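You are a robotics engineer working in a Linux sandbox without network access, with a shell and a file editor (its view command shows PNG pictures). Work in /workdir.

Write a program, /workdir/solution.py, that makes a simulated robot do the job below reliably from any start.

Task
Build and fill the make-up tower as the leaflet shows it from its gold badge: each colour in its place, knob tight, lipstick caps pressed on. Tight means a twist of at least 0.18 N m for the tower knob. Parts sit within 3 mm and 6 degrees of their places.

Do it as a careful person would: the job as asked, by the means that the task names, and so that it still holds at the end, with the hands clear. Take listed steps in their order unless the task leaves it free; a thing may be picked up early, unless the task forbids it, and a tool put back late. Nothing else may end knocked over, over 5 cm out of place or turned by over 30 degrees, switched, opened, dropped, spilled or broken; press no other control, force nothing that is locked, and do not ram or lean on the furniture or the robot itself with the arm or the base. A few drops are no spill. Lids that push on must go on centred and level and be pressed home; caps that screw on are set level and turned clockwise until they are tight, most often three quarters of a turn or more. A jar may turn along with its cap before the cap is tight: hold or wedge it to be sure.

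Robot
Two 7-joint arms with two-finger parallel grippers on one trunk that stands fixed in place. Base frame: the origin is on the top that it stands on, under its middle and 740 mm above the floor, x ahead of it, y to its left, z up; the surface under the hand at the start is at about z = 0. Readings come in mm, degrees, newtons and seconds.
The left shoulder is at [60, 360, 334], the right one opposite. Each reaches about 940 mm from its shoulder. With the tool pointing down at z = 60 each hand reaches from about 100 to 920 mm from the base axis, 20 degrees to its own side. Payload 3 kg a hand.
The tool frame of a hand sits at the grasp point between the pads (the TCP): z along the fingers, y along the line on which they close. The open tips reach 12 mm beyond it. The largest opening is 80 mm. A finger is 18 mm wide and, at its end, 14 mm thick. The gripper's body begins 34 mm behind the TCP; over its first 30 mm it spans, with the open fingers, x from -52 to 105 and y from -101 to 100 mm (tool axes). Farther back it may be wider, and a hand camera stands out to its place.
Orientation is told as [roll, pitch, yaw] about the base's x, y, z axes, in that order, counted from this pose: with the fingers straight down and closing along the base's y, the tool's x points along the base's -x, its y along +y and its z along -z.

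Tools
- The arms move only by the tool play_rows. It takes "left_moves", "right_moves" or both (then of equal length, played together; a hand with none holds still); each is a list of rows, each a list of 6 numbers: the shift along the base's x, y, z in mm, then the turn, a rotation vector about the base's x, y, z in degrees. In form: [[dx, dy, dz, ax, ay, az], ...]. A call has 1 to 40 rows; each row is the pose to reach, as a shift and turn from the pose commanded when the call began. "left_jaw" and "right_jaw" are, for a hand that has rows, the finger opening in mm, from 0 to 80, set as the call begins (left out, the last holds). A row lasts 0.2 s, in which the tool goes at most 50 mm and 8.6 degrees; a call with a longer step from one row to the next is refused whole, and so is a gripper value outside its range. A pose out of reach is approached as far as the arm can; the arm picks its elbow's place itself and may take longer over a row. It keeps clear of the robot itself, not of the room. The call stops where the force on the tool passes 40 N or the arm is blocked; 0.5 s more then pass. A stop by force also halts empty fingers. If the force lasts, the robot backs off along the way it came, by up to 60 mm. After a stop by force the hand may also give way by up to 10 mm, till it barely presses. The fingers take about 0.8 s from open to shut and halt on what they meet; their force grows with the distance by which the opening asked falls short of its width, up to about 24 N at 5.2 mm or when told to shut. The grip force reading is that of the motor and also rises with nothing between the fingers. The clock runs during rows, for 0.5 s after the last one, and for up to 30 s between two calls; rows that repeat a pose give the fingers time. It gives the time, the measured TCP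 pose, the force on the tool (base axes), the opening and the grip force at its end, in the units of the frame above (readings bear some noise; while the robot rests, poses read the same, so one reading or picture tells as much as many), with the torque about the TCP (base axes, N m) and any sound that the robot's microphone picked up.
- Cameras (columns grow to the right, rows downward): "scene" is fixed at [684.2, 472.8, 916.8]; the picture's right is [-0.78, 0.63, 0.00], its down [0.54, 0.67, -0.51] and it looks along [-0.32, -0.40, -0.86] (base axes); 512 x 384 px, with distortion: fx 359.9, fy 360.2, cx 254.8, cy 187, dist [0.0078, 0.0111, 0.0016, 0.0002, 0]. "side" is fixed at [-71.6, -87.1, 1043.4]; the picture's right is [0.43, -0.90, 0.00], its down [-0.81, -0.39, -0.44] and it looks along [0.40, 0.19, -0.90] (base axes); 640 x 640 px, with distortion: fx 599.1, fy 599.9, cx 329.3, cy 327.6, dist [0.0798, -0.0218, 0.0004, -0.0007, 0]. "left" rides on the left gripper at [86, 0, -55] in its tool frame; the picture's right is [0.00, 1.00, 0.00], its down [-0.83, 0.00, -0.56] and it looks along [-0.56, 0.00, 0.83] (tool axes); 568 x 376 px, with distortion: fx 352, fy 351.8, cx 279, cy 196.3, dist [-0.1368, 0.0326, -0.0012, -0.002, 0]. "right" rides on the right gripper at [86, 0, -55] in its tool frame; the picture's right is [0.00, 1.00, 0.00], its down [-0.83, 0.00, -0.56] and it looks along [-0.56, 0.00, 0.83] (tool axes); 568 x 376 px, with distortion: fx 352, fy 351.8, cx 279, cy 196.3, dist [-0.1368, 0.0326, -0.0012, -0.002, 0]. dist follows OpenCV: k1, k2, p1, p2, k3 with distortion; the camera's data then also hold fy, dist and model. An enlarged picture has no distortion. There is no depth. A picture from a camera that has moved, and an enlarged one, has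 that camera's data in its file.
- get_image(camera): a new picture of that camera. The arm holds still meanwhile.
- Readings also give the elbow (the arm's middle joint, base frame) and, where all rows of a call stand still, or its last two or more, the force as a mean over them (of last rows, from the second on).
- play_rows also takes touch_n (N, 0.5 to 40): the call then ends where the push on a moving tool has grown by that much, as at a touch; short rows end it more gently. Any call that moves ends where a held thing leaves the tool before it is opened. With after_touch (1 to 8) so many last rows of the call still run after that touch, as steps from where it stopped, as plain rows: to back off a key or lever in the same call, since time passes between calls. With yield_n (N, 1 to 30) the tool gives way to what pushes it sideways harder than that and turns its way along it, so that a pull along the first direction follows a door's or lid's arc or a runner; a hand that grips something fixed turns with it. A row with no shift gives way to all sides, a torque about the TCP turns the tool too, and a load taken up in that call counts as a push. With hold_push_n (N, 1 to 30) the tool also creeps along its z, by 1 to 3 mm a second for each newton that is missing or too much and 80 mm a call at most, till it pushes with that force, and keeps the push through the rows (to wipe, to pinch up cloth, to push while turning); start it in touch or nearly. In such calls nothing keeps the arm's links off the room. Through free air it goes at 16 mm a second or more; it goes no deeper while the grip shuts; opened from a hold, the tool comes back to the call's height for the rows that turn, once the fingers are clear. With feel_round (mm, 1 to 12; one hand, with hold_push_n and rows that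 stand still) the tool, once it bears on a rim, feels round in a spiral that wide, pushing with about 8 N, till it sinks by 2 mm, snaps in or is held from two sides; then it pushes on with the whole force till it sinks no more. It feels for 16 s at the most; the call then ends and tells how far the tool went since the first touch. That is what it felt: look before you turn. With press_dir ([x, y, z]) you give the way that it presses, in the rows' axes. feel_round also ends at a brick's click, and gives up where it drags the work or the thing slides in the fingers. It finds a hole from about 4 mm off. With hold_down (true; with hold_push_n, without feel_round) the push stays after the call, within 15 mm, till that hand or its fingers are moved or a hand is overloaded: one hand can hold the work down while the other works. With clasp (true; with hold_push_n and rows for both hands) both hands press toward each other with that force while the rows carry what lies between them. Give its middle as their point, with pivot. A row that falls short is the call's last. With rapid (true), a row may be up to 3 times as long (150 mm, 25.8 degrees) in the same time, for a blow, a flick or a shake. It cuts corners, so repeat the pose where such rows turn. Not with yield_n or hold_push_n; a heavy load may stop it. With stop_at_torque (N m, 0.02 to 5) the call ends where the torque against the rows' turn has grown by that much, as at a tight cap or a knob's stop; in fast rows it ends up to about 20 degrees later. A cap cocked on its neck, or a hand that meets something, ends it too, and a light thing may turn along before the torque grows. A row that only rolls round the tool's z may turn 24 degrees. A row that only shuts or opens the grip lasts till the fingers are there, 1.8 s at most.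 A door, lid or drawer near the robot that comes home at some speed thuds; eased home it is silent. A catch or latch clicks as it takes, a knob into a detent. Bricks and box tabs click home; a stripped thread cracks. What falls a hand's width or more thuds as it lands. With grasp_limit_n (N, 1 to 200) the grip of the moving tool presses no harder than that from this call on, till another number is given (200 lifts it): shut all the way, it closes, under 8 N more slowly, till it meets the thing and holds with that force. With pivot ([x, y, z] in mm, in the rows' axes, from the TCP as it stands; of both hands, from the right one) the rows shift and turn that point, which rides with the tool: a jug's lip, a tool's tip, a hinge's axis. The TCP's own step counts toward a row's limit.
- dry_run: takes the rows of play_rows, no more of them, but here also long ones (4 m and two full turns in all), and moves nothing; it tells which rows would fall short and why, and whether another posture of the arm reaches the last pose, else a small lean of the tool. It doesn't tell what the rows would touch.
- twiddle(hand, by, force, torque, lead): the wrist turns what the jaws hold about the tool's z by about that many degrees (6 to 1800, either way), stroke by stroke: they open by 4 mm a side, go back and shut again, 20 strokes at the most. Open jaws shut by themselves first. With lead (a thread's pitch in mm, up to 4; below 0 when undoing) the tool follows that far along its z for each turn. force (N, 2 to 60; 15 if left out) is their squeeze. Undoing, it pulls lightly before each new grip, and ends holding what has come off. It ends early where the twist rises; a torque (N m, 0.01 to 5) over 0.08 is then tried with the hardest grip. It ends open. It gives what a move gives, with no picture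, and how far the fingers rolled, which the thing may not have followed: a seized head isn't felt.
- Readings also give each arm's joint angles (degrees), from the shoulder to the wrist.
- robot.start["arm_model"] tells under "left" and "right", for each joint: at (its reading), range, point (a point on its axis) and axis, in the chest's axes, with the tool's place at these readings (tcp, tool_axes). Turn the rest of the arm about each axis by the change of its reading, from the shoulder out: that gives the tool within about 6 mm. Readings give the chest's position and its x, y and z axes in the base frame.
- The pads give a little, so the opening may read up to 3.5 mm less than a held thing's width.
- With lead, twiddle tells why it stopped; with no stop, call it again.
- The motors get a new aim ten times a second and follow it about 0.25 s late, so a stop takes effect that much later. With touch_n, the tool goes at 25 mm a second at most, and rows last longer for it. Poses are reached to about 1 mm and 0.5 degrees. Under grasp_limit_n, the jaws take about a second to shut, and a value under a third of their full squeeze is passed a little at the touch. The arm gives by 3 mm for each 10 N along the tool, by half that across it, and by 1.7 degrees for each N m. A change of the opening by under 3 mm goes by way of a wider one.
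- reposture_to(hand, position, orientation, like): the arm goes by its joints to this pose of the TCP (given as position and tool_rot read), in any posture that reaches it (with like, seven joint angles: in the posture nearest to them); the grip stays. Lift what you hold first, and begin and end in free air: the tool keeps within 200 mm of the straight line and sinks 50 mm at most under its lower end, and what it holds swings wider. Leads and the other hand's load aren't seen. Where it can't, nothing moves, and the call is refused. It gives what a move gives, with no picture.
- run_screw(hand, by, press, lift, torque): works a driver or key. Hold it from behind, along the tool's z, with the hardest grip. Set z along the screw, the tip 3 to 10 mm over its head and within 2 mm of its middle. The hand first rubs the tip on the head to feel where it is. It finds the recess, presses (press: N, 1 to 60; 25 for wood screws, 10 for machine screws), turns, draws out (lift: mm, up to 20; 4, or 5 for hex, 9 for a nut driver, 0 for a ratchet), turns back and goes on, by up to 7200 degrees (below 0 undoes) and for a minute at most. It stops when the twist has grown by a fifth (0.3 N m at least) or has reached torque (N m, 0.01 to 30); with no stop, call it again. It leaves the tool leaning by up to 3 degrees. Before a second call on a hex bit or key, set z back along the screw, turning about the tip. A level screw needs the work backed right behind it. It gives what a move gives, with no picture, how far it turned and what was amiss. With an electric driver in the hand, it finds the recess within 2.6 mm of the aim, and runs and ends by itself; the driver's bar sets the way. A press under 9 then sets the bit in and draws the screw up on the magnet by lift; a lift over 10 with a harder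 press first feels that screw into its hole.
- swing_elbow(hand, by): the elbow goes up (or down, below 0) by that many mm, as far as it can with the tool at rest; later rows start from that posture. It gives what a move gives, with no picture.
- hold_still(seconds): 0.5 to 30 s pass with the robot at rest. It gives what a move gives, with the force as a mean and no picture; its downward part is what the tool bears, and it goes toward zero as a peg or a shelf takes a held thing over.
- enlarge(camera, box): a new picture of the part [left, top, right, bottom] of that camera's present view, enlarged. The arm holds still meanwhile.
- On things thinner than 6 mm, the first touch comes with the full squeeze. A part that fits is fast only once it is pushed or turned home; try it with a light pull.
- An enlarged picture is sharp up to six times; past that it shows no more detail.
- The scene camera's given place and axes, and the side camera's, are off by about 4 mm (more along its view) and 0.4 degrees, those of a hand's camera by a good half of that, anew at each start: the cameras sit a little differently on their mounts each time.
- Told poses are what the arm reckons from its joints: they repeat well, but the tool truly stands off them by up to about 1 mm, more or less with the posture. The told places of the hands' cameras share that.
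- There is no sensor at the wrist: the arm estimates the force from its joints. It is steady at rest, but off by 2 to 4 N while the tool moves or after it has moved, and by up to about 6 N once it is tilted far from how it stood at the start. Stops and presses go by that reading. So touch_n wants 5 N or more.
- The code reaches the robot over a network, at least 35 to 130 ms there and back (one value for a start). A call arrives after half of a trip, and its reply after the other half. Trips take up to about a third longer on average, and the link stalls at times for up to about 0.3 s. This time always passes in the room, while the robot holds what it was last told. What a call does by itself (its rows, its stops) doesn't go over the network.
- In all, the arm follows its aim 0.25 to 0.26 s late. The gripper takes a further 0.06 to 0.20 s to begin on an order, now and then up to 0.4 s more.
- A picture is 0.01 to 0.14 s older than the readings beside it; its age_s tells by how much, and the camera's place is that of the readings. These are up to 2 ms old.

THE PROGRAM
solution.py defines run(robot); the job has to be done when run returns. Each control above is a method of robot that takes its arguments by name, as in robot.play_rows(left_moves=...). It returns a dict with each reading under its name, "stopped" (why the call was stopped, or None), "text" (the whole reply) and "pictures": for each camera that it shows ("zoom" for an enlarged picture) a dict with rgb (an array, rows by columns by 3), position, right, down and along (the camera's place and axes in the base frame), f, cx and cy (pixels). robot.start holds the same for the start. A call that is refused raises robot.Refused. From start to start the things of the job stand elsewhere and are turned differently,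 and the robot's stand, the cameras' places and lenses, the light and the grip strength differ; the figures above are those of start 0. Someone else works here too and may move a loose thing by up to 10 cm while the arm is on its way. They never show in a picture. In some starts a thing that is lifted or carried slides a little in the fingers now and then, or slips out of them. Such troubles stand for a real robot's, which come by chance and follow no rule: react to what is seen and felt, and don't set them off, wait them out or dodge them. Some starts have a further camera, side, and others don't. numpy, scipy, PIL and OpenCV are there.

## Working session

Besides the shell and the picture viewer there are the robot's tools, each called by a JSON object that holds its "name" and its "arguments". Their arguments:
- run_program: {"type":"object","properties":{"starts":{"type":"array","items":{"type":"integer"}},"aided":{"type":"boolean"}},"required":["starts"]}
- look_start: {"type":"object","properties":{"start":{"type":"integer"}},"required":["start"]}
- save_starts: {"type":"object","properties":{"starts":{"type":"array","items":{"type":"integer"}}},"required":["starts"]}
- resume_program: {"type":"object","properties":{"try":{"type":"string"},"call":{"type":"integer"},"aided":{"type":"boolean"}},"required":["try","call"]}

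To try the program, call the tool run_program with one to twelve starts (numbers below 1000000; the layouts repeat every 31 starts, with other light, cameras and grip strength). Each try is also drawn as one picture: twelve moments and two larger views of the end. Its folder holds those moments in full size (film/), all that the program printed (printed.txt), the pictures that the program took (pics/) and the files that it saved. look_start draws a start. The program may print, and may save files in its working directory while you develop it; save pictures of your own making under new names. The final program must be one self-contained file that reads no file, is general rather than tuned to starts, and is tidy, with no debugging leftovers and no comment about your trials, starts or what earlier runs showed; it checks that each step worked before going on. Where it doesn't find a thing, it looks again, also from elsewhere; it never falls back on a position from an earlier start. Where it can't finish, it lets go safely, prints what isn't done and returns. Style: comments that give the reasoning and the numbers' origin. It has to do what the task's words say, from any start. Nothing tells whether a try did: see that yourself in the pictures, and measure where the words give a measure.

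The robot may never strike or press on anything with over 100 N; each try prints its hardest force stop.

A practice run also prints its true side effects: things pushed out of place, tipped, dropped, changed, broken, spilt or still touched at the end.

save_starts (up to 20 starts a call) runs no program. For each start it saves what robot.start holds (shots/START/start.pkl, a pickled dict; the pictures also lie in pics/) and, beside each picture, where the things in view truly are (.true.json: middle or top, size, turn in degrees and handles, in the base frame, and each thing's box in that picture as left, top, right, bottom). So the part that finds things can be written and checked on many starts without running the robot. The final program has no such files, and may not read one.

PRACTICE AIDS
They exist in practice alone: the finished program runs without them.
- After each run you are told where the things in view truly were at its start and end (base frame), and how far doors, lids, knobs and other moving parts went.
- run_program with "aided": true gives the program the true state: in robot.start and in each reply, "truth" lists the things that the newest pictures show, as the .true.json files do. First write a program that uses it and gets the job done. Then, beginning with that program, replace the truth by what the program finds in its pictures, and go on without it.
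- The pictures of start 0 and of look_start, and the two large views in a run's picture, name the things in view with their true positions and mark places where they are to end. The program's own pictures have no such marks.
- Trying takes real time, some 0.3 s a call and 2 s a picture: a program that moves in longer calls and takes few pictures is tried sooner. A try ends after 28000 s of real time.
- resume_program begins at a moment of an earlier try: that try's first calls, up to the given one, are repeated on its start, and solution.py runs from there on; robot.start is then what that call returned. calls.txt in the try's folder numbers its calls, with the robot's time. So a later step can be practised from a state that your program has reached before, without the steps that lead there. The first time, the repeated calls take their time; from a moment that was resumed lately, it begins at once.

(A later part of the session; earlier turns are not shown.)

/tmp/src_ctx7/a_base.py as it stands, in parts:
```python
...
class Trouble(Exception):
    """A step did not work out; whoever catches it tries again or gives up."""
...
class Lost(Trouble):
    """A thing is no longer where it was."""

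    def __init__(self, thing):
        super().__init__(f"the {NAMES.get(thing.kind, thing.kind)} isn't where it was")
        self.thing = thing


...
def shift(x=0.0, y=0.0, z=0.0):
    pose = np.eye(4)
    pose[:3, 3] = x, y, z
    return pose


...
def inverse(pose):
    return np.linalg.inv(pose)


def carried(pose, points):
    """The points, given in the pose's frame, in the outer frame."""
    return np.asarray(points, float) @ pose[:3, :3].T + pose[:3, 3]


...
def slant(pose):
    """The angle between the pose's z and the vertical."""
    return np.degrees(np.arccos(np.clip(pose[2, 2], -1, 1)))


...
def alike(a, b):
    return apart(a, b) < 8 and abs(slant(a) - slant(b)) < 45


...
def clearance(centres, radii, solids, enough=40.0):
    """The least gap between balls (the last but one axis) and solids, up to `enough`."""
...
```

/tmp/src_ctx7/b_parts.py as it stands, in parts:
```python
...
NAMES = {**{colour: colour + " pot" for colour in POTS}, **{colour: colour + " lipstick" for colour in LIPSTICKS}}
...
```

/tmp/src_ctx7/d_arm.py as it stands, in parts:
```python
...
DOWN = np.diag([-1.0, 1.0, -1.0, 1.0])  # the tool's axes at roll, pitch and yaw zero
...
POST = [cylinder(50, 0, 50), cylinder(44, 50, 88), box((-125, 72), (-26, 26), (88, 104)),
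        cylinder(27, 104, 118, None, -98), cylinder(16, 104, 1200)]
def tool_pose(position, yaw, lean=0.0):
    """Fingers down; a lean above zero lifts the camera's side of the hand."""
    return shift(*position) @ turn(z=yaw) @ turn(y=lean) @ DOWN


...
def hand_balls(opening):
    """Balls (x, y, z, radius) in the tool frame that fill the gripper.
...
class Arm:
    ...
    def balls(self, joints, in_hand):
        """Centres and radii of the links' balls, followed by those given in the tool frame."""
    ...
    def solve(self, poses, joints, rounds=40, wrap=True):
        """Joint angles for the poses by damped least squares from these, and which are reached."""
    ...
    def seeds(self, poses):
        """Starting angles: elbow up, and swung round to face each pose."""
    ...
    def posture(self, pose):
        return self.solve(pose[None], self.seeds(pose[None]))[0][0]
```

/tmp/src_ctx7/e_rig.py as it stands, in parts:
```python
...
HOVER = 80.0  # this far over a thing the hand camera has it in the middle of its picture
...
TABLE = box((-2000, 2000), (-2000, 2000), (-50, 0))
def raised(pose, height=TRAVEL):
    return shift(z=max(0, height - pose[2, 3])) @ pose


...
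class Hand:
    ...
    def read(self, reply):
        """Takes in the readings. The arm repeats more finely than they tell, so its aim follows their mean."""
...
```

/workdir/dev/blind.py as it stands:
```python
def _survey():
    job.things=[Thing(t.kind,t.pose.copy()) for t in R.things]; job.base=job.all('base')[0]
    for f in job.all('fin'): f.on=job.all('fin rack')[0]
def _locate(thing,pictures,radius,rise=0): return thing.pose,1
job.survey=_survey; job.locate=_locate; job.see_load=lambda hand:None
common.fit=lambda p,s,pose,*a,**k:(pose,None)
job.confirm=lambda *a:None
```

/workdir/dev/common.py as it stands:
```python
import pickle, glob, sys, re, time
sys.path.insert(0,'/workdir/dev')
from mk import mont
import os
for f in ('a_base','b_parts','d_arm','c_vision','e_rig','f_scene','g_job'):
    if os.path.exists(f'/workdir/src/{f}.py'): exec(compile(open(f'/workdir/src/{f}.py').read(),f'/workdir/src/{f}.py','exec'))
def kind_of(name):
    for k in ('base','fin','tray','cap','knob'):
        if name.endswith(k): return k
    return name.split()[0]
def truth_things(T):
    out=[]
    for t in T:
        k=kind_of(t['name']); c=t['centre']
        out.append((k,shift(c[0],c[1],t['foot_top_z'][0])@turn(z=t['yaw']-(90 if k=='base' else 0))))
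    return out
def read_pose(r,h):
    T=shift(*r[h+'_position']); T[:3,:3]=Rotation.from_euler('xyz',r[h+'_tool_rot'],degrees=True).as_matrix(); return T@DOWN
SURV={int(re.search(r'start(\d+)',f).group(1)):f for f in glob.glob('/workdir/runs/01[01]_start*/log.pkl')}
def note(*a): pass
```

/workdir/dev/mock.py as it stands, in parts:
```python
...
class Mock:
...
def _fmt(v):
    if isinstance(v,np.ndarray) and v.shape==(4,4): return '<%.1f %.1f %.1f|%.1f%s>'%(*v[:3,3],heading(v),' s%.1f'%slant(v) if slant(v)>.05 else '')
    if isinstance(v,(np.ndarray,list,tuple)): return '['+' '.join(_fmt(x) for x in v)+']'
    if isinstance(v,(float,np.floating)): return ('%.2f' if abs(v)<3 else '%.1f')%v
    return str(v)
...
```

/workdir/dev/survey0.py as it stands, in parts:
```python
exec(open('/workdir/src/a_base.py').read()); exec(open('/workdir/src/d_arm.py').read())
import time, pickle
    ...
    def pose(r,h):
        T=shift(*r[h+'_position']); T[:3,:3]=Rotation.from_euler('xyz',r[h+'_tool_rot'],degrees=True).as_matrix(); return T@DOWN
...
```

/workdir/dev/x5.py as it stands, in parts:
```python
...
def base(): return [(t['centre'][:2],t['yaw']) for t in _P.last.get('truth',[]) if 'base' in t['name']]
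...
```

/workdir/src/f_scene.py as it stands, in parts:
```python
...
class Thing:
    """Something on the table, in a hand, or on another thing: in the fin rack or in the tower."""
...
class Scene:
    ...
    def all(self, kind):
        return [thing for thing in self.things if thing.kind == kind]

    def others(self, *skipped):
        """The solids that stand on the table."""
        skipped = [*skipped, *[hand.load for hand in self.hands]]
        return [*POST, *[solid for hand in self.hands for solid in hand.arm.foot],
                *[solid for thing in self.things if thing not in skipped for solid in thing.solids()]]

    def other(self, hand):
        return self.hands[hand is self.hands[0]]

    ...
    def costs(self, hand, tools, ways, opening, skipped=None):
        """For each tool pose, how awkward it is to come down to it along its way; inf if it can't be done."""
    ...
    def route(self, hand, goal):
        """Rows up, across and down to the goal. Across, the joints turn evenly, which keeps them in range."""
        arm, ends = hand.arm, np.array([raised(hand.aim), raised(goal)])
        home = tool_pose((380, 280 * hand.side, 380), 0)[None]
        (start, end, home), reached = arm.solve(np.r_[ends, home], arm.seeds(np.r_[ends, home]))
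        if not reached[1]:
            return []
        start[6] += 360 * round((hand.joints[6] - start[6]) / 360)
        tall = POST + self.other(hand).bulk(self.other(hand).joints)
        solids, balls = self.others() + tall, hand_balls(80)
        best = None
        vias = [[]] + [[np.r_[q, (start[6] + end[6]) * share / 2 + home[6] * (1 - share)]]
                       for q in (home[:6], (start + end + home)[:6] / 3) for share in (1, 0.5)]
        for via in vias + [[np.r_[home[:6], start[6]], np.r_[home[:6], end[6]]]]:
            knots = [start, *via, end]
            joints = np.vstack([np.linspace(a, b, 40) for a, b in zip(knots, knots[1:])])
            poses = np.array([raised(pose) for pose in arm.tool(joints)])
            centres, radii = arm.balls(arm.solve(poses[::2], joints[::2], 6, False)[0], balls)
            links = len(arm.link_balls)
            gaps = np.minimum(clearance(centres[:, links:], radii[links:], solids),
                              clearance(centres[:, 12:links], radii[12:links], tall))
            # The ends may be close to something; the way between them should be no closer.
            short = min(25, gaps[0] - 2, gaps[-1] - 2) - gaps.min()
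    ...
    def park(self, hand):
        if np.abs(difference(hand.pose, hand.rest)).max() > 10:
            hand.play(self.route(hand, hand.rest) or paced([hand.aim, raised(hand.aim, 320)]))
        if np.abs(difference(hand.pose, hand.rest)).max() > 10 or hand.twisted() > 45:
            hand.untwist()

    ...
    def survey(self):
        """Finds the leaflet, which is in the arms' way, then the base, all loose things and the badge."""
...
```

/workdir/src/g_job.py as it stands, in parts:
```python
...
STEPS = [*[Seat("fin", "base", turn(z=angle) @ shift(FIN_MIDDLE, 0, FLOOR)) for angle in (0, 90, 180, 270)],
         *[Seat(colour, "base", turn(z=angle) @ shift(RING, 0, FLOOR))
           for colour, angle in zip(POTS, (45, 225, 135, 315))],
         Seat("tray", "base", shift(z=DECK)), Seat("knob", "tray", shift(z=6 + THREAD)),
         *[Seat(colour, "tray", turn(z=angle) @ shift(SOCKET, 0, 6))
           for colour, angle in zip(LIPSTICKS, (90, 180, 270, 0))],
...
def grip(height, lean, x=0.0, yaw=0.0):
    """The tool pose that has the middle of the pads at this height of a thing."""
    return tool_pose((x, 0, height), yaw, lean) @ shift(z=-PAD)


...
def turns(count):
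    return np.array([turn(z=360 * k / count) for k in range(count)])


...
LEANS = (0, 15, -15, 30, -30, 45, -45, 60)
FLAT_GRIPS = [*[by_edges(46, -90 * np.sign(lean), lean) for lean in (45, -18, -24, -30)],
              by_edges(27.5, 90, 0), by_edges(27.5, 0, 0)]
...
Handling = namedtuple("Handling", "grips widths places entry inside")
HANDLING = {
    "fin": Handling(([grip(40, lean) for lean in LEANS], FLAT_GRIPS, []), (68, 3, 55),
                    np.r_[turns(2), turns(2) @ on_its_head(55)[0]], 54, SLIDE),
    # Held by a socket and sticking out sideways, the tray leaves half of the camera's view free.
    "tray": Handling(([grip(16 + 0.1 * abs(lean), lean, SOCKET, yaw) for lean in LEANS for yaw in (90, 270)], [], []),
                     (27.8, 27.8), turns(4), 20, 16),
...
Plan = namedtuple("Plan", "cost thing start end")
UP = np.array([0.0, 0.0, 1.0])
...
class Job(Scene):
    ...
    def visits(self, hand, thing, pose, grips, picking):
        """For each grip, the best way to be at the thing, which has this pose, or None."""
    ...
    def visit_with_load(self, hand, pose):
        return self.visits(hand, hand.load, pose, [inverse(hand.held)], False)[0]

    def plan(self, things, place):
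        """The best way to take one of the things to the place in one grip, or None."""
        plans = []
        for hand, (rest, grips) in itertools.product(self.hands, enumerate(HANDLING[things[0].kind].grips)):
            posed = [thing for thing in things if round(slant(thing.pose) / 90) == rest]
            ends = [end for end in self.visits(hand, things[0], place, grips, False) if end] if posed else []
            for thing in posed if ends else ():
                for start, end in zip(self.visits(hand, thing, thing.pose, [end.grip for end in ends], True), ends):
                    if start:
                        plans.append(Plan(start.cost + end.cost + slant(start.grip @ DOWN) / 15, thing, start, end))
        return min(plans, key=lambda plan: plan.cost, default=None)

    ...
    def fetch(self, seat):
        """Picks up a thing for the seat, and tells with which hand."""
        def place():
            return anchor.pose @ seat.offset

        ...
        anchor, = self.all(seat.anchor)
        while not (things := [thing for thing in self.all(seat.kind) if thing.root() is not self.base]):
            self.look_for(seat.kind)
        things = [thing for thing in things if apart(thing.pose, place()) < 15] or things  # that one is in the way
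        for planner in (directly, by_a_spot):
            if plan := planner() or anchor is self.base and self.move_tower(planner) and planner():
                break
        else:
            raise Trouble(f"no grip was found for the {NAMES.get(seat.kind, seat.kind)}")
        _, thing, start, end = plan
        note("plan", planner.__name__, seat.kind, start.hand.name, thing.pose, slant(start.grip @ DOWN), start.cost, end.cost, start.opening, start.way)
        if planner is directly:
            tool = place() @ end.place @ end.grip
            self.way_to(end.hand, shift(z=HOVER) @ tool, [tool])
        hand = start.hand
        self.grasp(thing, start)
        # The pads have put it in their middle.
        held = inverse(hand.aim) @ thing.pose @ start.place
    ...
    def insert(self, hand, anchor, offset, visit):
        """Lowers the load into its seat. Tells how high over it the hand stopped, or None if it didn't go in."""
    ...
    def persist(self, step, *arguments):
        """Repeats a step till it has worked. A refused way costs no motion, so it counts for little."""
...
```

```bash
cd /workdir; pkill -f mock.py; cat /tmp/mock19.txt | cut -c1-200 | tail -30; echo; tail -12 /tmp/mock7.txt | cut -c1-200; python3 - <<'E'
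import pickle,numpy as np
L=pickle.load(open('/workdir/dev/layouts.pkl','rb'))
for n in (19,7):
    print(n,[(k,np.round(p[:2,3]).astype(int).tolist(),round(np.degrees(np.arctan2(p[1,0],p[0,0])))) for k,p in L[n]])
E
```

```text
0 plan directly fin right <292.2 266.9 4.0|75.1> 0.00 3.9 1.08 11 [0.00 0.00 1.00]
9 grasp None 2.30 [0.00 0.00 0.00 0.00 0.00 -0.00] [0 0 0]
16 down True [0.00 0.00 0.00 0.00 0.00 -0.00] [0 0 0] None
19 DONE 1
19 plan directly fin left <259.3 275.7 4.0|75.1> 30.0 12.2 1.07 11 [-0.13 -0.48 0.87]
28 grasp None 2.20 [0.00 0.00 0.00 -0.00 0.00 -0.00] [0 0 0]
35 down True [0.00 -0.00 -0.00 0.00 -0.00 0.00] [0 0 0] None
38 DONE 2
38 plan directly fin left <226.5 284.4 4.0|75.1> 45.0 13.8 0.96 11 [-0.18 -0.68 0.71]
46 grasp None 2.30 [0.00 0.00 0.00 -0.00 0.00 0.00] [0 0 0]
53 down True [0.00 0.00 -0.00 -0.00 -0.00 0.00] [0 0 0] None
56 DONE 3
56 plan directly fin left <193.6 293.2 4.0|75.1> 45.0 7.9 2.88 17 [-0.18 -0.68 0.71]
58 TROUBLE OutOfReach('the left hand has no way there')
58 TROUBLE Trouble('no grip was found for the fin')
58 TROUBLE Trouble('no grip was found for the fin')
58 TROUBLE Trouble('no grip was found for the fin')
58 TROUBLE Trouble('no grip was found for the fin')
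58 TROUBLE Trouble('no grip was found for the fin')
58 TROUBLE Trouble('no grip was found for the fin')
58 TROUBLE Trouble('no grip was found for the fin')
58 TROUBLE Trouble('no grip was found for the fin')
58 TROUBLE Trouble('no grip was found for the fin')

105 plan directly black right <-71.4 -63.5 0.0|-0.0> 60.0 7.4 2.96 53.2 [-0.84 -0.22 0.50]
106 TROUBLE OutOfReach('the right hand has no way there')
106 TOWER left 11.4 <260.0 -150.0 0.0|-90.0> <260.0 -150.0 0.0|0.0> 0.00
115 grasp None 36.0 [0.00 0.00 0.00 0.00 0.00 -0.00] [0 0 0]
119 moved None <260.0 -150.0 0.0|0.0>
120 plan directly black left <-71.4 -63.5 0.0|-0.0> 60.0 1.71 3.00 53.2 [-0.75 -0.43 0.50]
121 TROUBLE OutOfReach('the left hand has no way there')
121 plan directly black left <-71.4 -63.5 0.0|-0.0> 60.0 2.30 3.00 53.2 [-0.61 -0.61 0.50]
122 TROUBLE OutOfReach('the left hand has no way there')
122 plan directly black left <-71.4 -63.5 0.0|-0.0> 60.0 6.9 3.00 53.2 [-0.84 -0.22 0.50]
123 TROUBLE OutOfReach('the left hand has no way there')
123 TROUBLE Trouble('no grip was found for the black pot')
19 [('leaflet', [592, 132], -5), ('base', [350, 100], -180), ('tray', [400, 379], 86), ('fin rack', [243, 280], 75), ('fin', [292, 267], 75), ('fin', [259, 276], 75), ('fin', [226, 284], 75), ('fin', [194, 293], 75), ('wooden rack', [264, -143], 90), ('yellow', [358, 564], 1), ('green', [232, 412], 1), ('blue', [144, 454], 1), ('red', [367, -204], 1), ('orange', [538, -163], 0), ('pink', [147, -110], 0), ('purple', [469, 9], 0), ('knob', [224, 141], 0), ('cap', [370, -22], 1), ('cap', [435, -118], 1), ('cap', [228, -309], 1), ('cap', [504, 160], 1)]
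7 [('leaflet', [512, -164], -1), ('base', [250, -200], -180), ('tray', [429, -147], 6), ('fin rack', [294, 3], 112), ('fin', [341, 22], 112), ('fin', [310, 9], 112), ('fin', [278, -3], 112), ('fin', [247, -16], 112), ('wooden rack', [161, -442], 90), ('yellow', [412, 119], 0), ('green', [60, 132], 1), ('blue', [23, -198], 1), ('red', [162, -68], 0), ('orange', [347, -455], 0), ('pink', [469, -450], 0), ('purple', [245, -343], 0), ('knob', [378, -311], 1), ('cap', [121, -144], 1), ('cap', [312, -641], 0), ('cap', [223, -417], 0), ('cap', [457, -331], 0), ('black', [-71, -64], 0)]
```

```bash
cd /workdir; cat > dev/t32.py <<'E'
import sys; sys.path.insert(0,'/workdir/dev')
from mock import *
import mock,common
mock.BLIND=True
R=Mock(7); job=Job(R); exec(open('/workdir/dev/blind.py').read()); job.survey()
for h in job.hands: job.park(h)
pot=job.all('black')[0]; print(job.hands[1].arm.low,job.hands[1].arm.high)
for h in job.hands:
    grips=HANDLING['black'].grips[0]
    for g,v in zip(grips,job.visits(h,pot,pot.pose,grips,True)):
        if v:
            tool=pot.pose@v.place@g; goal=shift(*HOVER*v.way)@tool; q=h.arm.posture(goal)
            print(h.name,round(slant(g@DOWN)),round(v.cost,1),np.round(v.way,2),np.round(q),np.round(h.arm.posture(raised(goal))),len(job.route(h,goal)))
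            ok=[]
            for dx,dy,dz in itertools.product((-100,0,100),(0,100,200),(0,150,300)):
                p=shift(dx,dy*h.side,dz)@raised(goal); qq,r=h.arm.solve(p[None],h.arm.seeds(p[None]))
                if not r[0]: continue
                keep=h.aim,h.joints
                a=job.route(h,p); h.aim,h.joints=p,qq[0]; b=job.route(h,goal); h.aim,h.joints=keep
                if a and b: ok.append((dx,dy,dz))
            print('   ',ok)
E
OMP_NUM_THREADS=1 python3 dev/t32.py
```

```text
[-164.  -99. -164.    6. -164.  -33. -209.] [164.  99. 164. 174. 164. 179. 119.]
left 45 2.9 [-0.5  -0.5   0.71] [116.  37.  -0. 102. -14.  84. -12.] [116.  26.  -0. 101. -13.  96. -15.] 0
    []
left 60 1.7 [-0.75 -0.43  0.5 ] [123.  48.  -0.  92. -23.  97. -18.] [124.  34.  -0.  94. -24. 108. -22.] 0
    []
right 30 6.7 [0. 0. 1.] [115.  -7.   0. 168. -87.  24. -42.] [137. -34. -18. 172. -61.  42. -71.] 0
    [(0, 100, 150), (0, 100, 300), (0, 200, 150), (0, 200, 300), (100, 200, 300)]
right 45 3.1 [-0.5  -0.5   0.71] [142.   3.  -0. 162. -70.  48. -19.] [146. -24.  -1. 166. -53.  61. -43.] 0
    [(100, 100, 150), (100, 100, 300)]
right 60 2.5 [-0.75 -0.43  0.5 ] [148.  20.   2. 147. -55.  67. -12.] [149.  -5.   3. 152. -48.  80. -28.] 0
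    [(100, 100, 150), (100, 100, 300)]
```

```bash
cd /workdir; python3 - <<'E'
def sub(f,a,b):
    s=open(f).read(); assert a in s,(f,a); open(f,'w').write(s.replace(a,b,1))
f='src/f_scene.py'; g='src/g_job.py'
sub(f,'''        home = tool_pose((380, 280 * hand.side, 380), 0)[None]
        (start, end, home), reached = arm.solve(np.r_[ends, home], arm.seeds(np.r_[ends, home]))
''','''        # Detours lead through the open space before the shoulder, or up and away from the post at either end.
        poses = np.array([*ends, tool_pose((380, 280 * hand.side, 380), 0),
                          *[shift(x, 100 * hand.side, 150) @ pose for pose in ends for x in (0, 100)]])
        (start, end, home, *aside), reached = arm.solve(poses, arm.seeds(poses))
''')
sub(f,'''        for via in vias + [[np.r_[home[:6], start[6]], np.r_[home[:6], end[6]]]]:
''','''        vias += [[np.r_[home[:6], start[6]], np.r_[home[:6], end[6]]], *np.array(aside)[reached[3:], None]]
        for via in vias:
''')
sub(g,'''    "fin": Handling(([grip(40, lean) for lean in LEANS], FLAT_GRIPS, []), (68, 3, 55),
''','''    "fin": Handling(([grip(40, lean, 0, yaw) for yaw in (0, 90) for lean in LEANS], FLAT_GRIPS, []), (68, 3, 55),
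''')
sub(g,'''            raise Trouble(f"no grip was found for the {NAMES.get(seat.kind, seat.kind)}")
''','''            raise Lost(things[0], "can't be gripped")  # what seems out of reach may be a look-alike
''')
sub('src/a_base.py','''    """A thing is no longer where it was."""

    def __init__(self, thing):
        super().__init__(f"the {NAMES.get(thing.kind, thing.kind)} isn't where it was")
''','''    """A thing has to be looked for again."""

    def __init__(self, thing, why="isn't where it was"):
        super().__init__(f"the {NAMES.get(thing.kind, thing.kind)} {why}")
''')
E
cat >> dev/blind.py <<'E'
def _again(lost):
    if lost.on: return
    job.things.remove(lost); t=next(t for t in R.things if t.kind==lost.kind and not any(alike(t.pose,x.pose) for x in job.all(t.kind))); job.things.append(Thing(t.kind,t.pose.copy()))
job.find_again=_again
E
export OMP_NUM_THREADS=1; (timeout 400 python3 dev/mock.py '[7,13]' blind & timeout 400 python3 dev/mock.py '[19,23]' blind; wait) | cut -c1-250; grep -h -A3 "black\|TROUBLE" /tmp/mock7.txt | head -20 | cut -c1-160
```

```text
19 ok calls 476 sim 628 cpu 59 ['58 dry left [193. 291.  46.] [-25.  22.  69. 172. -70.  63.  12.]']
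7 ok calls 499 sim 639 cpu 74 ['393 dry right [162. -68.  30.] [ 69.  13.  -2. 169. -14.  -2. 125.]']
13     ~~~~~~~~~~~~^^^^^^^^^^^^^^^^^^^^^^^^ common.Trouble: it doesn't go in calls 203 sim 248 cpu 21 ['2 dry right [ 142. -166.   63.] [119.  -0. -42. 172. -54.  35. -13.]']
23 ok calls 471 sim 635 cpu 41 []
99 plan directly black right <-71.4 -63.5 0.0|-0.0> 60.0 2.46 2.96 53.2 [-0.75 -0.43 0.50]
101 TROUBLE OutOfReach('the right hand has no way there')
101 plan directly black right <-71.4 -63.5 0.0|-0.0> 60.0 2.95 2.96 53.2 [-0.61 -0.61 0.50]
102 TROUBLE OutOfReach('the right hand has no way there')
102 plan directly black right <-71.4 -63.5 0.0|-0.0> 45.0 3.1 3.8 53.2 [-0.50 -0.50 0.71]
111 grasp None 38.5 [-0.00 0.00 0.00 -0.00 -0.00 0.00] [0 0 0]
119 down True [0.00 0.00 0.00 -0.00 -0.00 -0.00] [0 0 0] None
122 DONE 5
--
175 TROUBLE OutOfReach('the right hand has no way there')
175 plan directly blue right <23.3 -197.6 0.0|1.3> 45.0 3.3 3.8 53.2 [0.49 0.51 0.71]
183 grasp None 38.5 [-0.00 -0.00 -0.00 0.00 -0.00 -0.00] [0 0 0]
190 down True [0.00 -0.00 -0.00 0.00 -0.00 -0.00] [0 0 0] None
--
393 TROUBLE OutOfReach('the right hand has no way there')
393 plan directly red left <162.2 -68.3 0.0|0.3> 15.0 1.76 9.4 34 [0.00 0.00 1.00]
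402 grasp None 19.3 [0.00 -0.00 -0.00 -0.00 0.00 0.00] [0 0 0]
409 down True [0.00 -0.00 0.00 -0.00 -0.00 0.00] [0 0 0] None
```

```bash
cd /workdir; tail -42 /tmp/mock13.txt | cut -c1-170; python3 - <<'E'
import json,glob
seen=set()
for f in glob.glob('/workdir/shots/13/pics/*.true.json'):
    for t in json.load(open(f))['things']:
        k=(t['name'],tuple(round(x) for x in t['centre'][:2]))
        if k not in seen: seen.add(k); print(k,t['yaw'],end='; ')
E
```

```text
42 grasp None 2.30 [0.00 0.00 0.00 0.00 0.00 0.00] [0 0 0]
49 down True [0.00 0.00 0.00 0.00 0.00 -0.00] [0 0 0] None
52 DONE 2
52 TOWER right 25.9 <143.0 -167.0 -0.0|-38.0> <143.0 -167.0 -0.0|-83.0> 30.0
61 grasp None 36.0 [0.00 0.00 0.00 -0.00 0.00 0.00] [0 0 0]
65 moved None <143.0 -167.0 0.0|-83.0>
66 plan directly fin right <162.0 -17.0 4.0|-88.0> 45.0 15.0 1.74 11 [0.02 -0.71 0.71]
74 grasp None 2.30 [0.00 0.00 0.00 -0.00 -0.00 -0.00] [0 0 0]
75 ASIDE
80 aside [0.00 0.00 0.00 0.00 0.00 -0.00]
82 plan directly fin right <500.0 300.0 0.0|180.0> 30.0 1.85 2.13 17 [0.00 0.00 1.00]
91 grasp None 2.30 [0.00 0.00 0.00 -0.00 0.00 0.00] [0 0 0]
92 ASIDE
96 aside [0.00 0.00 0.00 -0.00 0.00 0.00]
98 plan directly fin right <500.0 300.0 0.0|0.0> 30.0 1.85 2.13 17 [0.00 0.00 1.00]
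106 grasp None 2.30 [0.00 0.00 0.00 0.00 0.00 0.00] [0 0 0]
107 ASIDE
111 aside [0.00 0.00 0.00 0.00 0.00 0.00]
113 plan directly fin right <500.0 300.0 0.0|0.0> 30.0 1.85 2.13 17 [0.00 0.00 1.00]
121 grasp None 2.30 [0.00 0.00 0.00 0.00 0.00 -0.00] [0 0 0]
122 ASIDE
126 aside [0.00 0.00 0.00 0.00 0.00 -0.00]
128 plan directly fin right <500.0 300.0 0.0|0.0> 30.0 1.85 2.13 17 [0.00 0.00 1.00]
136 grasp None 2.30 [0.00 0.00 0.00 0.00 0.00 0.00] [0 0 0]
137 ASIDE
141 aside [0.00 0.00 0.00 0.00 0.00 0.00]
143 plan directly fin right <500.0 300.0 0.0|0.0> 30.0 1.85 2.13 17 [0.00 0.00 1.00]
151 grasp None 2.30 [0.00 0.00 0.00 0.00 0.00 0.00] [0 0 0]
152 ASIDE
156 aside [0.00 0.00 0.00 0.00 0.00 0.00]
158 plan directly fin right <500.0 300.0 0.0|0.0> 30.0 1.85 2.13 17 [0.00 0.00 1.00]
166 grasp None 2.30 [0.00 0.00 0.00 0.00 0.00 0.00] [0 0 0]
167 ASIDE
171 aside [0.00 0.00 0.00 0.00 0.00 0.00]
173 plan directly fin right <500.0 300.0 0.0|0.0> 30.0 1.85 2.13 17 [0.00 0.00 1.00]
181 grasp None 2.30 [0.00 0.00 0.00 0.00 0.00 0.00] [0 0 0]
182 ASIDE
186 aside [0.00 0.00 0.00 0.00 0.00 0.00]
188 plan directly fin right <500.0 300.0 0.0|0.0> 30.0 1.85 2.13 17 [0.00 0.00 1.00]
196 grasp None 2.30 [0.00 0.00 0.00 0.00 0.00 0.00] [0 0 0]
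197 ASIDE
201 aside [0.00 0.00 0.00 0.00 0.00 0.00]
('make-up tower base', (143, -167)) 7.0; ('divider fin', (128, -18)) -88.0; ('blue night cream pot', (189, 222)) 171.0; ('red lipstick', (316, -422)) 128.0; ('divider fin', (162, -17)) -88.0; ('green clay mask pot', (309, 269)) -132.0; ('pink lipstick', (428, -248)) -156.0; ('divider fin', (196, -16)) -88.0; ('yellow lip butter pot', (254, 344)) -109.0; ('purple lipstick', (373, -305)) 125.0; ('divider fin', (230, -15)) -88.0; ('black eye gel pot', (442, -66)) 126.0; ('orange lipstick', (343, -356)) -111.0; ('lipstick tray', (425, 105)) -145.0; ('gold lipstick cap', (501, -241)) -81.0; ('gold lipstick cap', (332, -250)) -164.0; 
```

View /workdir/shots/13/pics/000_scene.png

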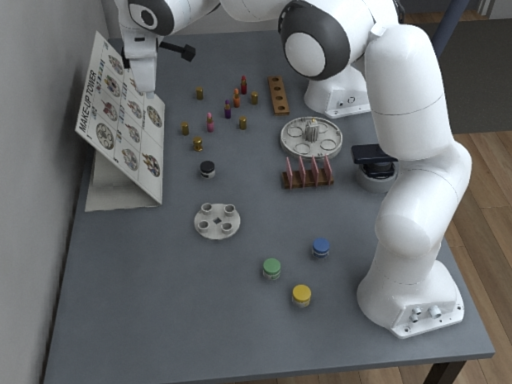

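```bash
cd /workdir; cat > dev/t33.py <<'E'
import sys; sys.path.insert(0,'/workdir/dev')
from mock import *
import mock,common
mock.BLIND=True
R=Mock(13); job=Job(R); exec(open('/workdir/dev/blind.py').read()); job.survey()
print([(t.kind,np.round(t.pose[:2,3]).tolist()) for t in job.things if t.kind in('wooden rack','knob','leaflet','cap')])
common.note=lambda *a: a[0] in('plan','TOWER','TROUBLE') and print(' '.join(mock._fmt(x) for x in a))
for s in STEPS[:2]: job.persist(job.install,s)
s=STEPS[2]; h=job.fetch(s); P=job.base.pose@s.offset
print(np.round(inverse(h.held),3)); print(job.visit_with_load(h,P))
for g,v in zip(HANDLING['fin'].grips[0],job.visits(h,h.load,P,HANDLING['fin'].grips[0],False)):
    if v: print(np.round(g[:3].ravel(),2),v.cost)
E
OMP_NUM_THREADS=1 python3 dev/t33.py
```

```text
[('cap', [501.0, -241.0]), ('cap', [332.0, -250.0]), ('leaflet', [640.0, 0.0]), ('wooden rack', [290.0, -196.0]), ('knob', [452.0, -405.0]), ('cap', [444.0, -171.0]), ('cap', [277.0, -350.0])]
TOWER right 13.3 <143.0 -167.0 0.0|-83.0> <143.0 -167.0 0.0|7.0> 30.0
TROUBLE OutOfReach('the right hand has no way there')
TOWER right 25.8 <143.0 -167.0 0.0|-83.0> <143.0 -167.0 0.0|-38.0> 30.0
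plan directly fin right <230.0 -15.0 4.0|-88.0> 60.0 12.8 3.5 11 [-0.03 0.87 0.50]
plan directly fin left <196.0 -16.0 4.0|-88.0> 0.00 4.0 1.87 11 [0.00 0.00 1.00]
TOWER right 25.9 <143.0 -167.0 -0.0|-38.0> <143.0 -167.0 -0.0|-83.0> 30.0
plan directly fin right <162.0 -17.0 4.0|-88.0> 45.0 15.0 1.74 11 [0.02 -0.71 0.71]
[[-0.707  0.    -0.707  2.475]
 [ 0.     1.     0.    -0.   ]
 [ 0.707  0.    -0.707 42.475]
 [ 0.     0.     0.     1.   ]]
None
[-0.97  0.   -0.26  0.91  0.    1.    0.    0.    0.26  0.   -0.97 43.38] 3.785031542110014
[-0.97  0.    0.26 -0.91  0.    1.    0.    0.   -0.26  0.   -0.97 43.38] 3.793364605404583
[-0.87  0.   -0.5   1.75  0.    1.    0.    0.    0.5   0.   -0.87 43.03] 2.1525827943934517
```

```bash
cd /workdir; python3 - <<'E'
def sub(f,a,b):
    s=open(f).read(); assert a in s,(f,a); open(f,'w').write(s.replace(a,b,1))
g='src/g_job.py'
sub(g,'''        for hand, (rest, grips) in itertools.product(self.hands, enumerate(HANDLING[things[0].kind].grips)):
            posed = [thing for thing in things if round(slant(thing.pose) / 90) == rest]
            ends = [end for end in self.visits(hand, things[0], place, grips, False) if end] if posed else []
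            for thing in posed if ends else ():
                for start, end in zip(self.visits(hand, thing, thing.pose, [end.grip for end in ends], True), ends):
                    if start:
                        plans.append(Plan(start.cost + end.cost + slant(start.grip @ DOWN) / 15, thing, start, end))
''','''        for hand, thing in itertools.product(self.hands, things):
            grips = HANDLING[thing.kind].grips[round(slant(thing.pose) / 90)]
            ends = [end for end in self.visits(hand, thing, place, grips, False) if end]
            for start, end in zip(self.visits(hand, thing, thing.pose, [end.grip for end in ends], True), ends):
                if start:
                    plans.append(Plan(start.cost + end.cost + slant(start.grip @ DOWN) / 15, thing, start, end))
''')
E
export OMP_NUM_THREADS=1; (timeout 500 python3 dev/mock.py '[13]' blind & timeout 400 python3 dev/mock.py '[4,0]' blind; wait) | cut -c1-250; grep -h "TOWER\|TROUBLE\|DONE\|stroke\|spot" /tmp/mock13.txt | head -40 | cut -c1-160
```

```text
4 ok calls 442 sim 567 cpu 39 []
0 ok calls 462 sim 611 cpu 44 ['40 dry right [233. 169. 148.] [  59.   17.   18.  142.   28.   -9. -210.]']
13     ~~~~~~~~~~~~^^^^^^^^^^^^^^^^^^^^^^^^ common.Trouble: the fin can't be gripped calls 101 sim 148 cpu 84 ['2 dry right [ 142. -166.   63.] [119.  -0. -42. 172. -54.  35. -13.]']
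0 TOWER right 13.3 <143.0 -167.0 0.0|-83.0> <143.0 -167.0 0.0|7.0> 30.0
2 TROUBLE OutOfReach('the right hand has no way there')
2 TOWER right 25.8 <143.0 -167.0 0.0|-83.0> <143.0 -167.0 0.0|-38.0> 30.0
33 DONE 1
52 DONE 2
52 TOWER right 9.5 <143.0 -167.0 -0.0|-38.0> <143.0 -167.0 -0.0|-83.0> 30.0
66 plan by_a_spot fin left <162.0 -17.0 4.0|-88.0> 15.0 1.18 1.22 80 [0.00 0.00 1.00]
101 DONE 3
101 TROUBLE Lost("the fin can't be gripped")
101 TROUBLE Lost("the fin can't be gripped")
101 TROUBLE Lost("the fin can't be gripped")
101 TROUBLE Lost("the fin can't be gripped")
101 TROUBLE Lost("the fin can't be gripped")
101 TROUBLE Lost("the fin can't be gripped")
101 TROUBLE Lost("the fin can't be gripped")
101 TROUBLE Lost("the fin can't be gripped")
101 TROUBLE Lost("the fin can't be gripped")
```

```bash
cd /workdir; cat > dev/t33.py <<'E'
import sys; sys.path.insert(0,'/workdir/dev')
from mock import *
import mock,common
mock.BLIND=True
R=Mock(13); job=Job(R); exec(open('/workdir/dev/blind.py').read()); job.survey()
f=min(job.all('fin'),key=lambda f:f.pose[0,3])
job.things=[t for t in job.things if t.kind!='fin' or t is f]
G=HANDLING['fin'].grips[0]
for h in job.hands:
  for g,v in zip(G,job.visits(h,f,f.pose,G,True)):
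    if v: print(h.name,np.round(g[:3].ravel(),2),v.cost)
for h in job.hands:
  for lean in (0,15,30,45,-15,-30,-45):
    for pl in turns(2):
        tool=f.pose@pl@grip(40,lean,0,90); b=hand_balls(80); S=[TABLE,*job.others(f)]
        gaps=[clearance(carried(tool,b[:,:3]),b[:,3],[s]) for s in S]; k=np.argmin(gaps)
        q,r=h.arm.solve(tool[None],h.arm.seeds(tool[None]))
        print(h.name,lean,np.round(tool[:3,0],1),round(float(gaps[k]),1),np.round(S[k].pose[:3,3]),np.round(q[0]),r)
E
OMP_NUM_THREADS=1 python3 dev/t33.py
```

```text
left [-0.   -1.   -0.    0.   -0.87  0.   -0.5   1.75  0.5   0.   -0.87 43.03] 1.0470589315145125
left [-0.   -1.    0.   -0.   -0.87  0.    0.5  -1.75 -0.5   0.   -0.87 43.03] 1.3339790165479473
left [-0.   -1.   -0.    0.   -0.71  0.   -0.71  2.47  0.71  0.   -0.71 42.47] 1.3618978750821304
left [-0.   -1.   -0.    0.   -0.5   0.   -0.87  3.03  0.87  0.   -0.5  41.75] 1.6050930548590374
right [-0.  -1.   0.   0.  -1.   0.   0.   0.   0.   0.  -1.  43.5] 11.48586323199842
right [-0.   -1.   -0.    0.   -0.97  0.   -0.26  0.91  0.26  0.   -0.97 43.38] 3.7362973071492314
right [-0.   -1.    0.   -0.   -0.97  0.    0.26 -0.91 -0.26  0.   -0.97 43.38] 2.2656732706672837
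right [-0.   -1.   -0.    0.   -0.87  0.   -0.5   1.75  0.5   0.   -0.87 43.03] 1.2528216810762747
right [-0.   -1.    0.   -0.   -0.87  0.    0.5  -1.75 -0.5   0.   -0.87 43.03] 1.5373863056624046
right [-0.   -1.   -0.    0.   -0.71  0.   -0.71  2.47  0.71  0.   -0.71 42.47] 1.33848633905718
right [-0.   -1.   -0.    0.   -0.5   0.   -0.87  3.03  0.87  0.   -0.5  41.75] 1.5826517324289615
left 0 [-1. -0.  0.] -14.5 [-26.   0.  96.] [ 80.  14.  -0. 157.  -0.   9.  82.] [ True]
left 0 [1. 0. 0.] 1.0 [-26.   0.  96.] [ 80.  14.  -0. 157.  -0.   9. -98.] [ True]
left 15 [-1.  -0.   0.3] 6.0 [-26.   0.  96.] [ 79.  14.   2. 152.  44.  21.  40.] [ True]
left 15 [1.  0.  0.3] -13.3 [-26.   0.  96.] [ 80.  14.  -2. 153. -56.  17. -46.] [ True]
left 30 [-0.9 -0.   0.5] 13.1 [ 143. -167.   13.] [ 72.  17.   1. 148.  53.  37.  26.] [ True]
left 30 [0.9 0.  0.5] -34.2 [  0.   0. 652.] [ 87.  15.  -1. 150. -69.  32. -28.] [ True]
left 45 [-0.7 -0.   0.7] 13.0 [ 143. -167.   13.] [ 65.  22.   1. 142.  55.  53.  19.] [ True]
left 45 [0.7 0.  0.7] -40.3 [  0.   0. 652.] [ 95.  19.  -1. 147. -71.  48. -19.] [ True]
left -15 [-1.  -0.  -0.3] -23.6 [ 0.  0. 69.] [ 80.  14.  -2. 153. -56.  17. 134.] [False]
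left -15 [ 1.   0.  -0.3] 13.8 [ 143. -167.   13.] [  79.   14.    2.  152.   44.   21. -140.] [ True]
left -30 [-0.9 -0.  -0.5] -34.2 [  0.   0. 652.] [  87.   15.   -1.  150.  -69.   32. -208.] [ True]
left -30 [ 0.9  0.  -0.5] 13.1 [ 143. -167.   13.] [  72.   17.    1.  148.   53.   37. -154.] [ True]
left -45 [-0.7 -0.  -0.7] -42.5 [ 0.  0. 25.] [  95.   19.   -1.  147.  -71.   48. -199.] [ True]
left -45 [ 0.7  0.  -0.7] -7.5 [179. -16.   8.] [  65.   22.    1.  142.   55.   53. -161.] [ True]
right 0 [-1. -0.  0.] -14.5 [-26.   0.  96.] [ 79.  11.  -0. 163.  -0.   6.  77.] [ True]
right 0 [1. 0. 0.] 1.0 [-26.   0.  96.] [  79.   11.   -0.  163.   -0.    6. -103.] [ True]
right 15 [-1.  -0.   0.3] 6.0 [-26.   0.  96.] [ 78.  11.   1. 158.  46.  20.  33.] [ True]
right 15 [1.  0.  0.3] -13.3 [-26.   0.  96.] [ 76.  12.  -2. 158. -67.  15. -41.] [ True]
right 30 [-0.9 -0.   0.5] 13.1 [ 143. -167.   13.] [ 71.  14.   1. 152.  51.  37.  22.] [ True]
right 30 [0.9 0.  0.5] -34.2 [  0.   0. 652.] [ 85.  12.  -1. 156. -78.  30. -24.] [ True]
right 45 [-0.7 -0.   0.7] 13.0 [ 143. -167.   13.] [ 63.  19.   1. 146.  51.  53.  16.] [ True]
right 45 [0.7 0.  0.7] -40.3 [  0.   0. 652.] [ 95.  16.  -1. 154. -78.  46. -15.] [ True]
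right -15 [-1.  -0.  -0.3] -23.6 [ 0.  0. 69.] [  76.   12.   -2.  158.  -67.   15. -221.] [False]
right -15 [ 1.   0.  -0.3] 13.8 [ 143. -167.   13.] [  78.   11.    1.  158.   46.   20. -147.] [ True]
right -30 [-0.9 -0.  -0.5] -34.2 [  0.   0. 652.] [  85.   12.   -1.  156.  -78.   30. -204.] [ True]
right -30 [ 0.9  0.  -0.5] 13.1 [ 143. -167.   13.] [  71.   14.    1.  152.   51.   37. -158.] [ True]
right -45 [-0.7 -0.  -0.7] -42.5 [ 0.  0. 25.] [  95.   16.   -1.  154.  -78.   46. -195.] [ True]
right -45 [ 0.7  0.  -0.7] -7.5 [179. -16.   8.] [  63.   19.    1.  146.   51.   53. -164.] [ True]
```

```bash
cd /workdir; cat > dev/t33.py <<'E'
import sys; sys.path.insert(0,'/workdir/dev')
from mock import *
import mock,common
mock.BLIND=True
R=Mock(13); job=Job(R); exec(open('/workdir/dev/blind.py').read()); job.survey()
np.set_printoptions(linewidth=200,suppress=True)
for h in job.hands:
  for lean in (0,15,30,-15,-30):
    T=np.array([shift(143,-167,0)@grip(60,lean,0,y) for y in range(0,360,15)])
    print(h.name,lean,np.round(job.costs(h,T,np.tile(UP,(len(T),1)),44,job.base)))
h=job.hands[0]
for y in range(0,360,45):
    tool=shift(143,-167,0)@grip(60,0,0,y); poses=np.array([tool,shift(z=80)@tool,raised(tool)]); q,r=h.arm.solve(poses,h.arm.seeds(poses),25); b=hand_balls(44)
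    c,rad=h.arm.balls(q,b[b[:,3]>20])
    print(y,np.round(q[0]),r,np.round(clearance(c[:,11:],rad[11:],job.other(h).resting,70)),np.round(clearance(c[:,11:],rad[11:],POST[-1:],50)))
E
OMP_NUM_THREADS=1 python3 dev/t33.py
```

```text
left 0 [inf inf inf inf inf inf inf inf inf inf inf inf inf inf inf  3.  3.  3.  3. inf inf inf inf inf]
left 15 [inf inf inf inf inf inf inf inf inf inf inf inf inf inf inf inf inf inf inf inf inf inf inf inf]
left 30 [inf  3. inf inf inf inf inf inf inf inf inf inf inf inf inf inf inf inf inf inf inf inf inf inf]
left -15 [inf inf inf inf inf inf inf inf inf inf inf inf inf inf  2.  1.  2.  3. inf inf inf inf inf inf]
left -30 [inf inf inf inf inf inf inf inf inf inf inf inf inf  2.  2.  2.  4. inf inf inf inf inf inf inf]
right 0 [inf inf inf inf inf inf inf inf inf inf inf inf inf inf inf inf inf inf inf inf inf inf inf inf]
right 15 [inf inf inf  8.  8.  8.  8. inf inf inf inf inf inf inf inf inf inf inf inf inf inf inf inf inf]
right 30 [inf  5.  3.  3.  3.  3.  3.  3.  5. inf inf inf inf inf inf inf inf inf inf inf inf inf inf inf]
right -15 [inf inf inf inf inf inf inf inf inf inf inf inf inf inf inf inf inf  8.  8. inf inf inf inf inf]
right -30 [inf inf inf inf inf inf inf inf inf inf inf inf inf  5.  3.  3.  4. inf inf inf  5. inf inf inf]
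0 [ 81.  25.  -0. 130.  -0.  25.  81.] [ True  True  True] [34.  4. -6.] [39. 39. 39.]
45 [ 81.  25.  -0. 130.  -0.  25. 126.] [False False False] [ 34.  34. -18.] [39. 39. 39.]
90 [  81.   25.   -0.  130.   -0.   25. -189.] [ True  True  True] [34. 34. -6.] [39. 39. 39.]
135 [  81.   25.   -0.  130.   -0.   25. -144.] [ True  True  True] [ 34.  -3. -14.] [39. 39. 39.]
180 [ 81.  25.  -0. 130.  -0.  25. -99.] [ True  True  True] [34.  4. -6.] [39. 39. 39.]
225 [ 81.  25.  -0. 130.  -0.  25. -54.] [ True  True  True] [34. 34. 34.] [39. 39. 39.]
270 [ 81.  25.  -0. 130.  -0.  25.  -9.] [ True  True  True] [34. 34. 34.] [39. 39. 39.]
315 [ 81.  25.  -0. 130.  -0.  25.  36.] [ True  True  True] [ 34.  -3. -14.] [39. 39. 39.]
```

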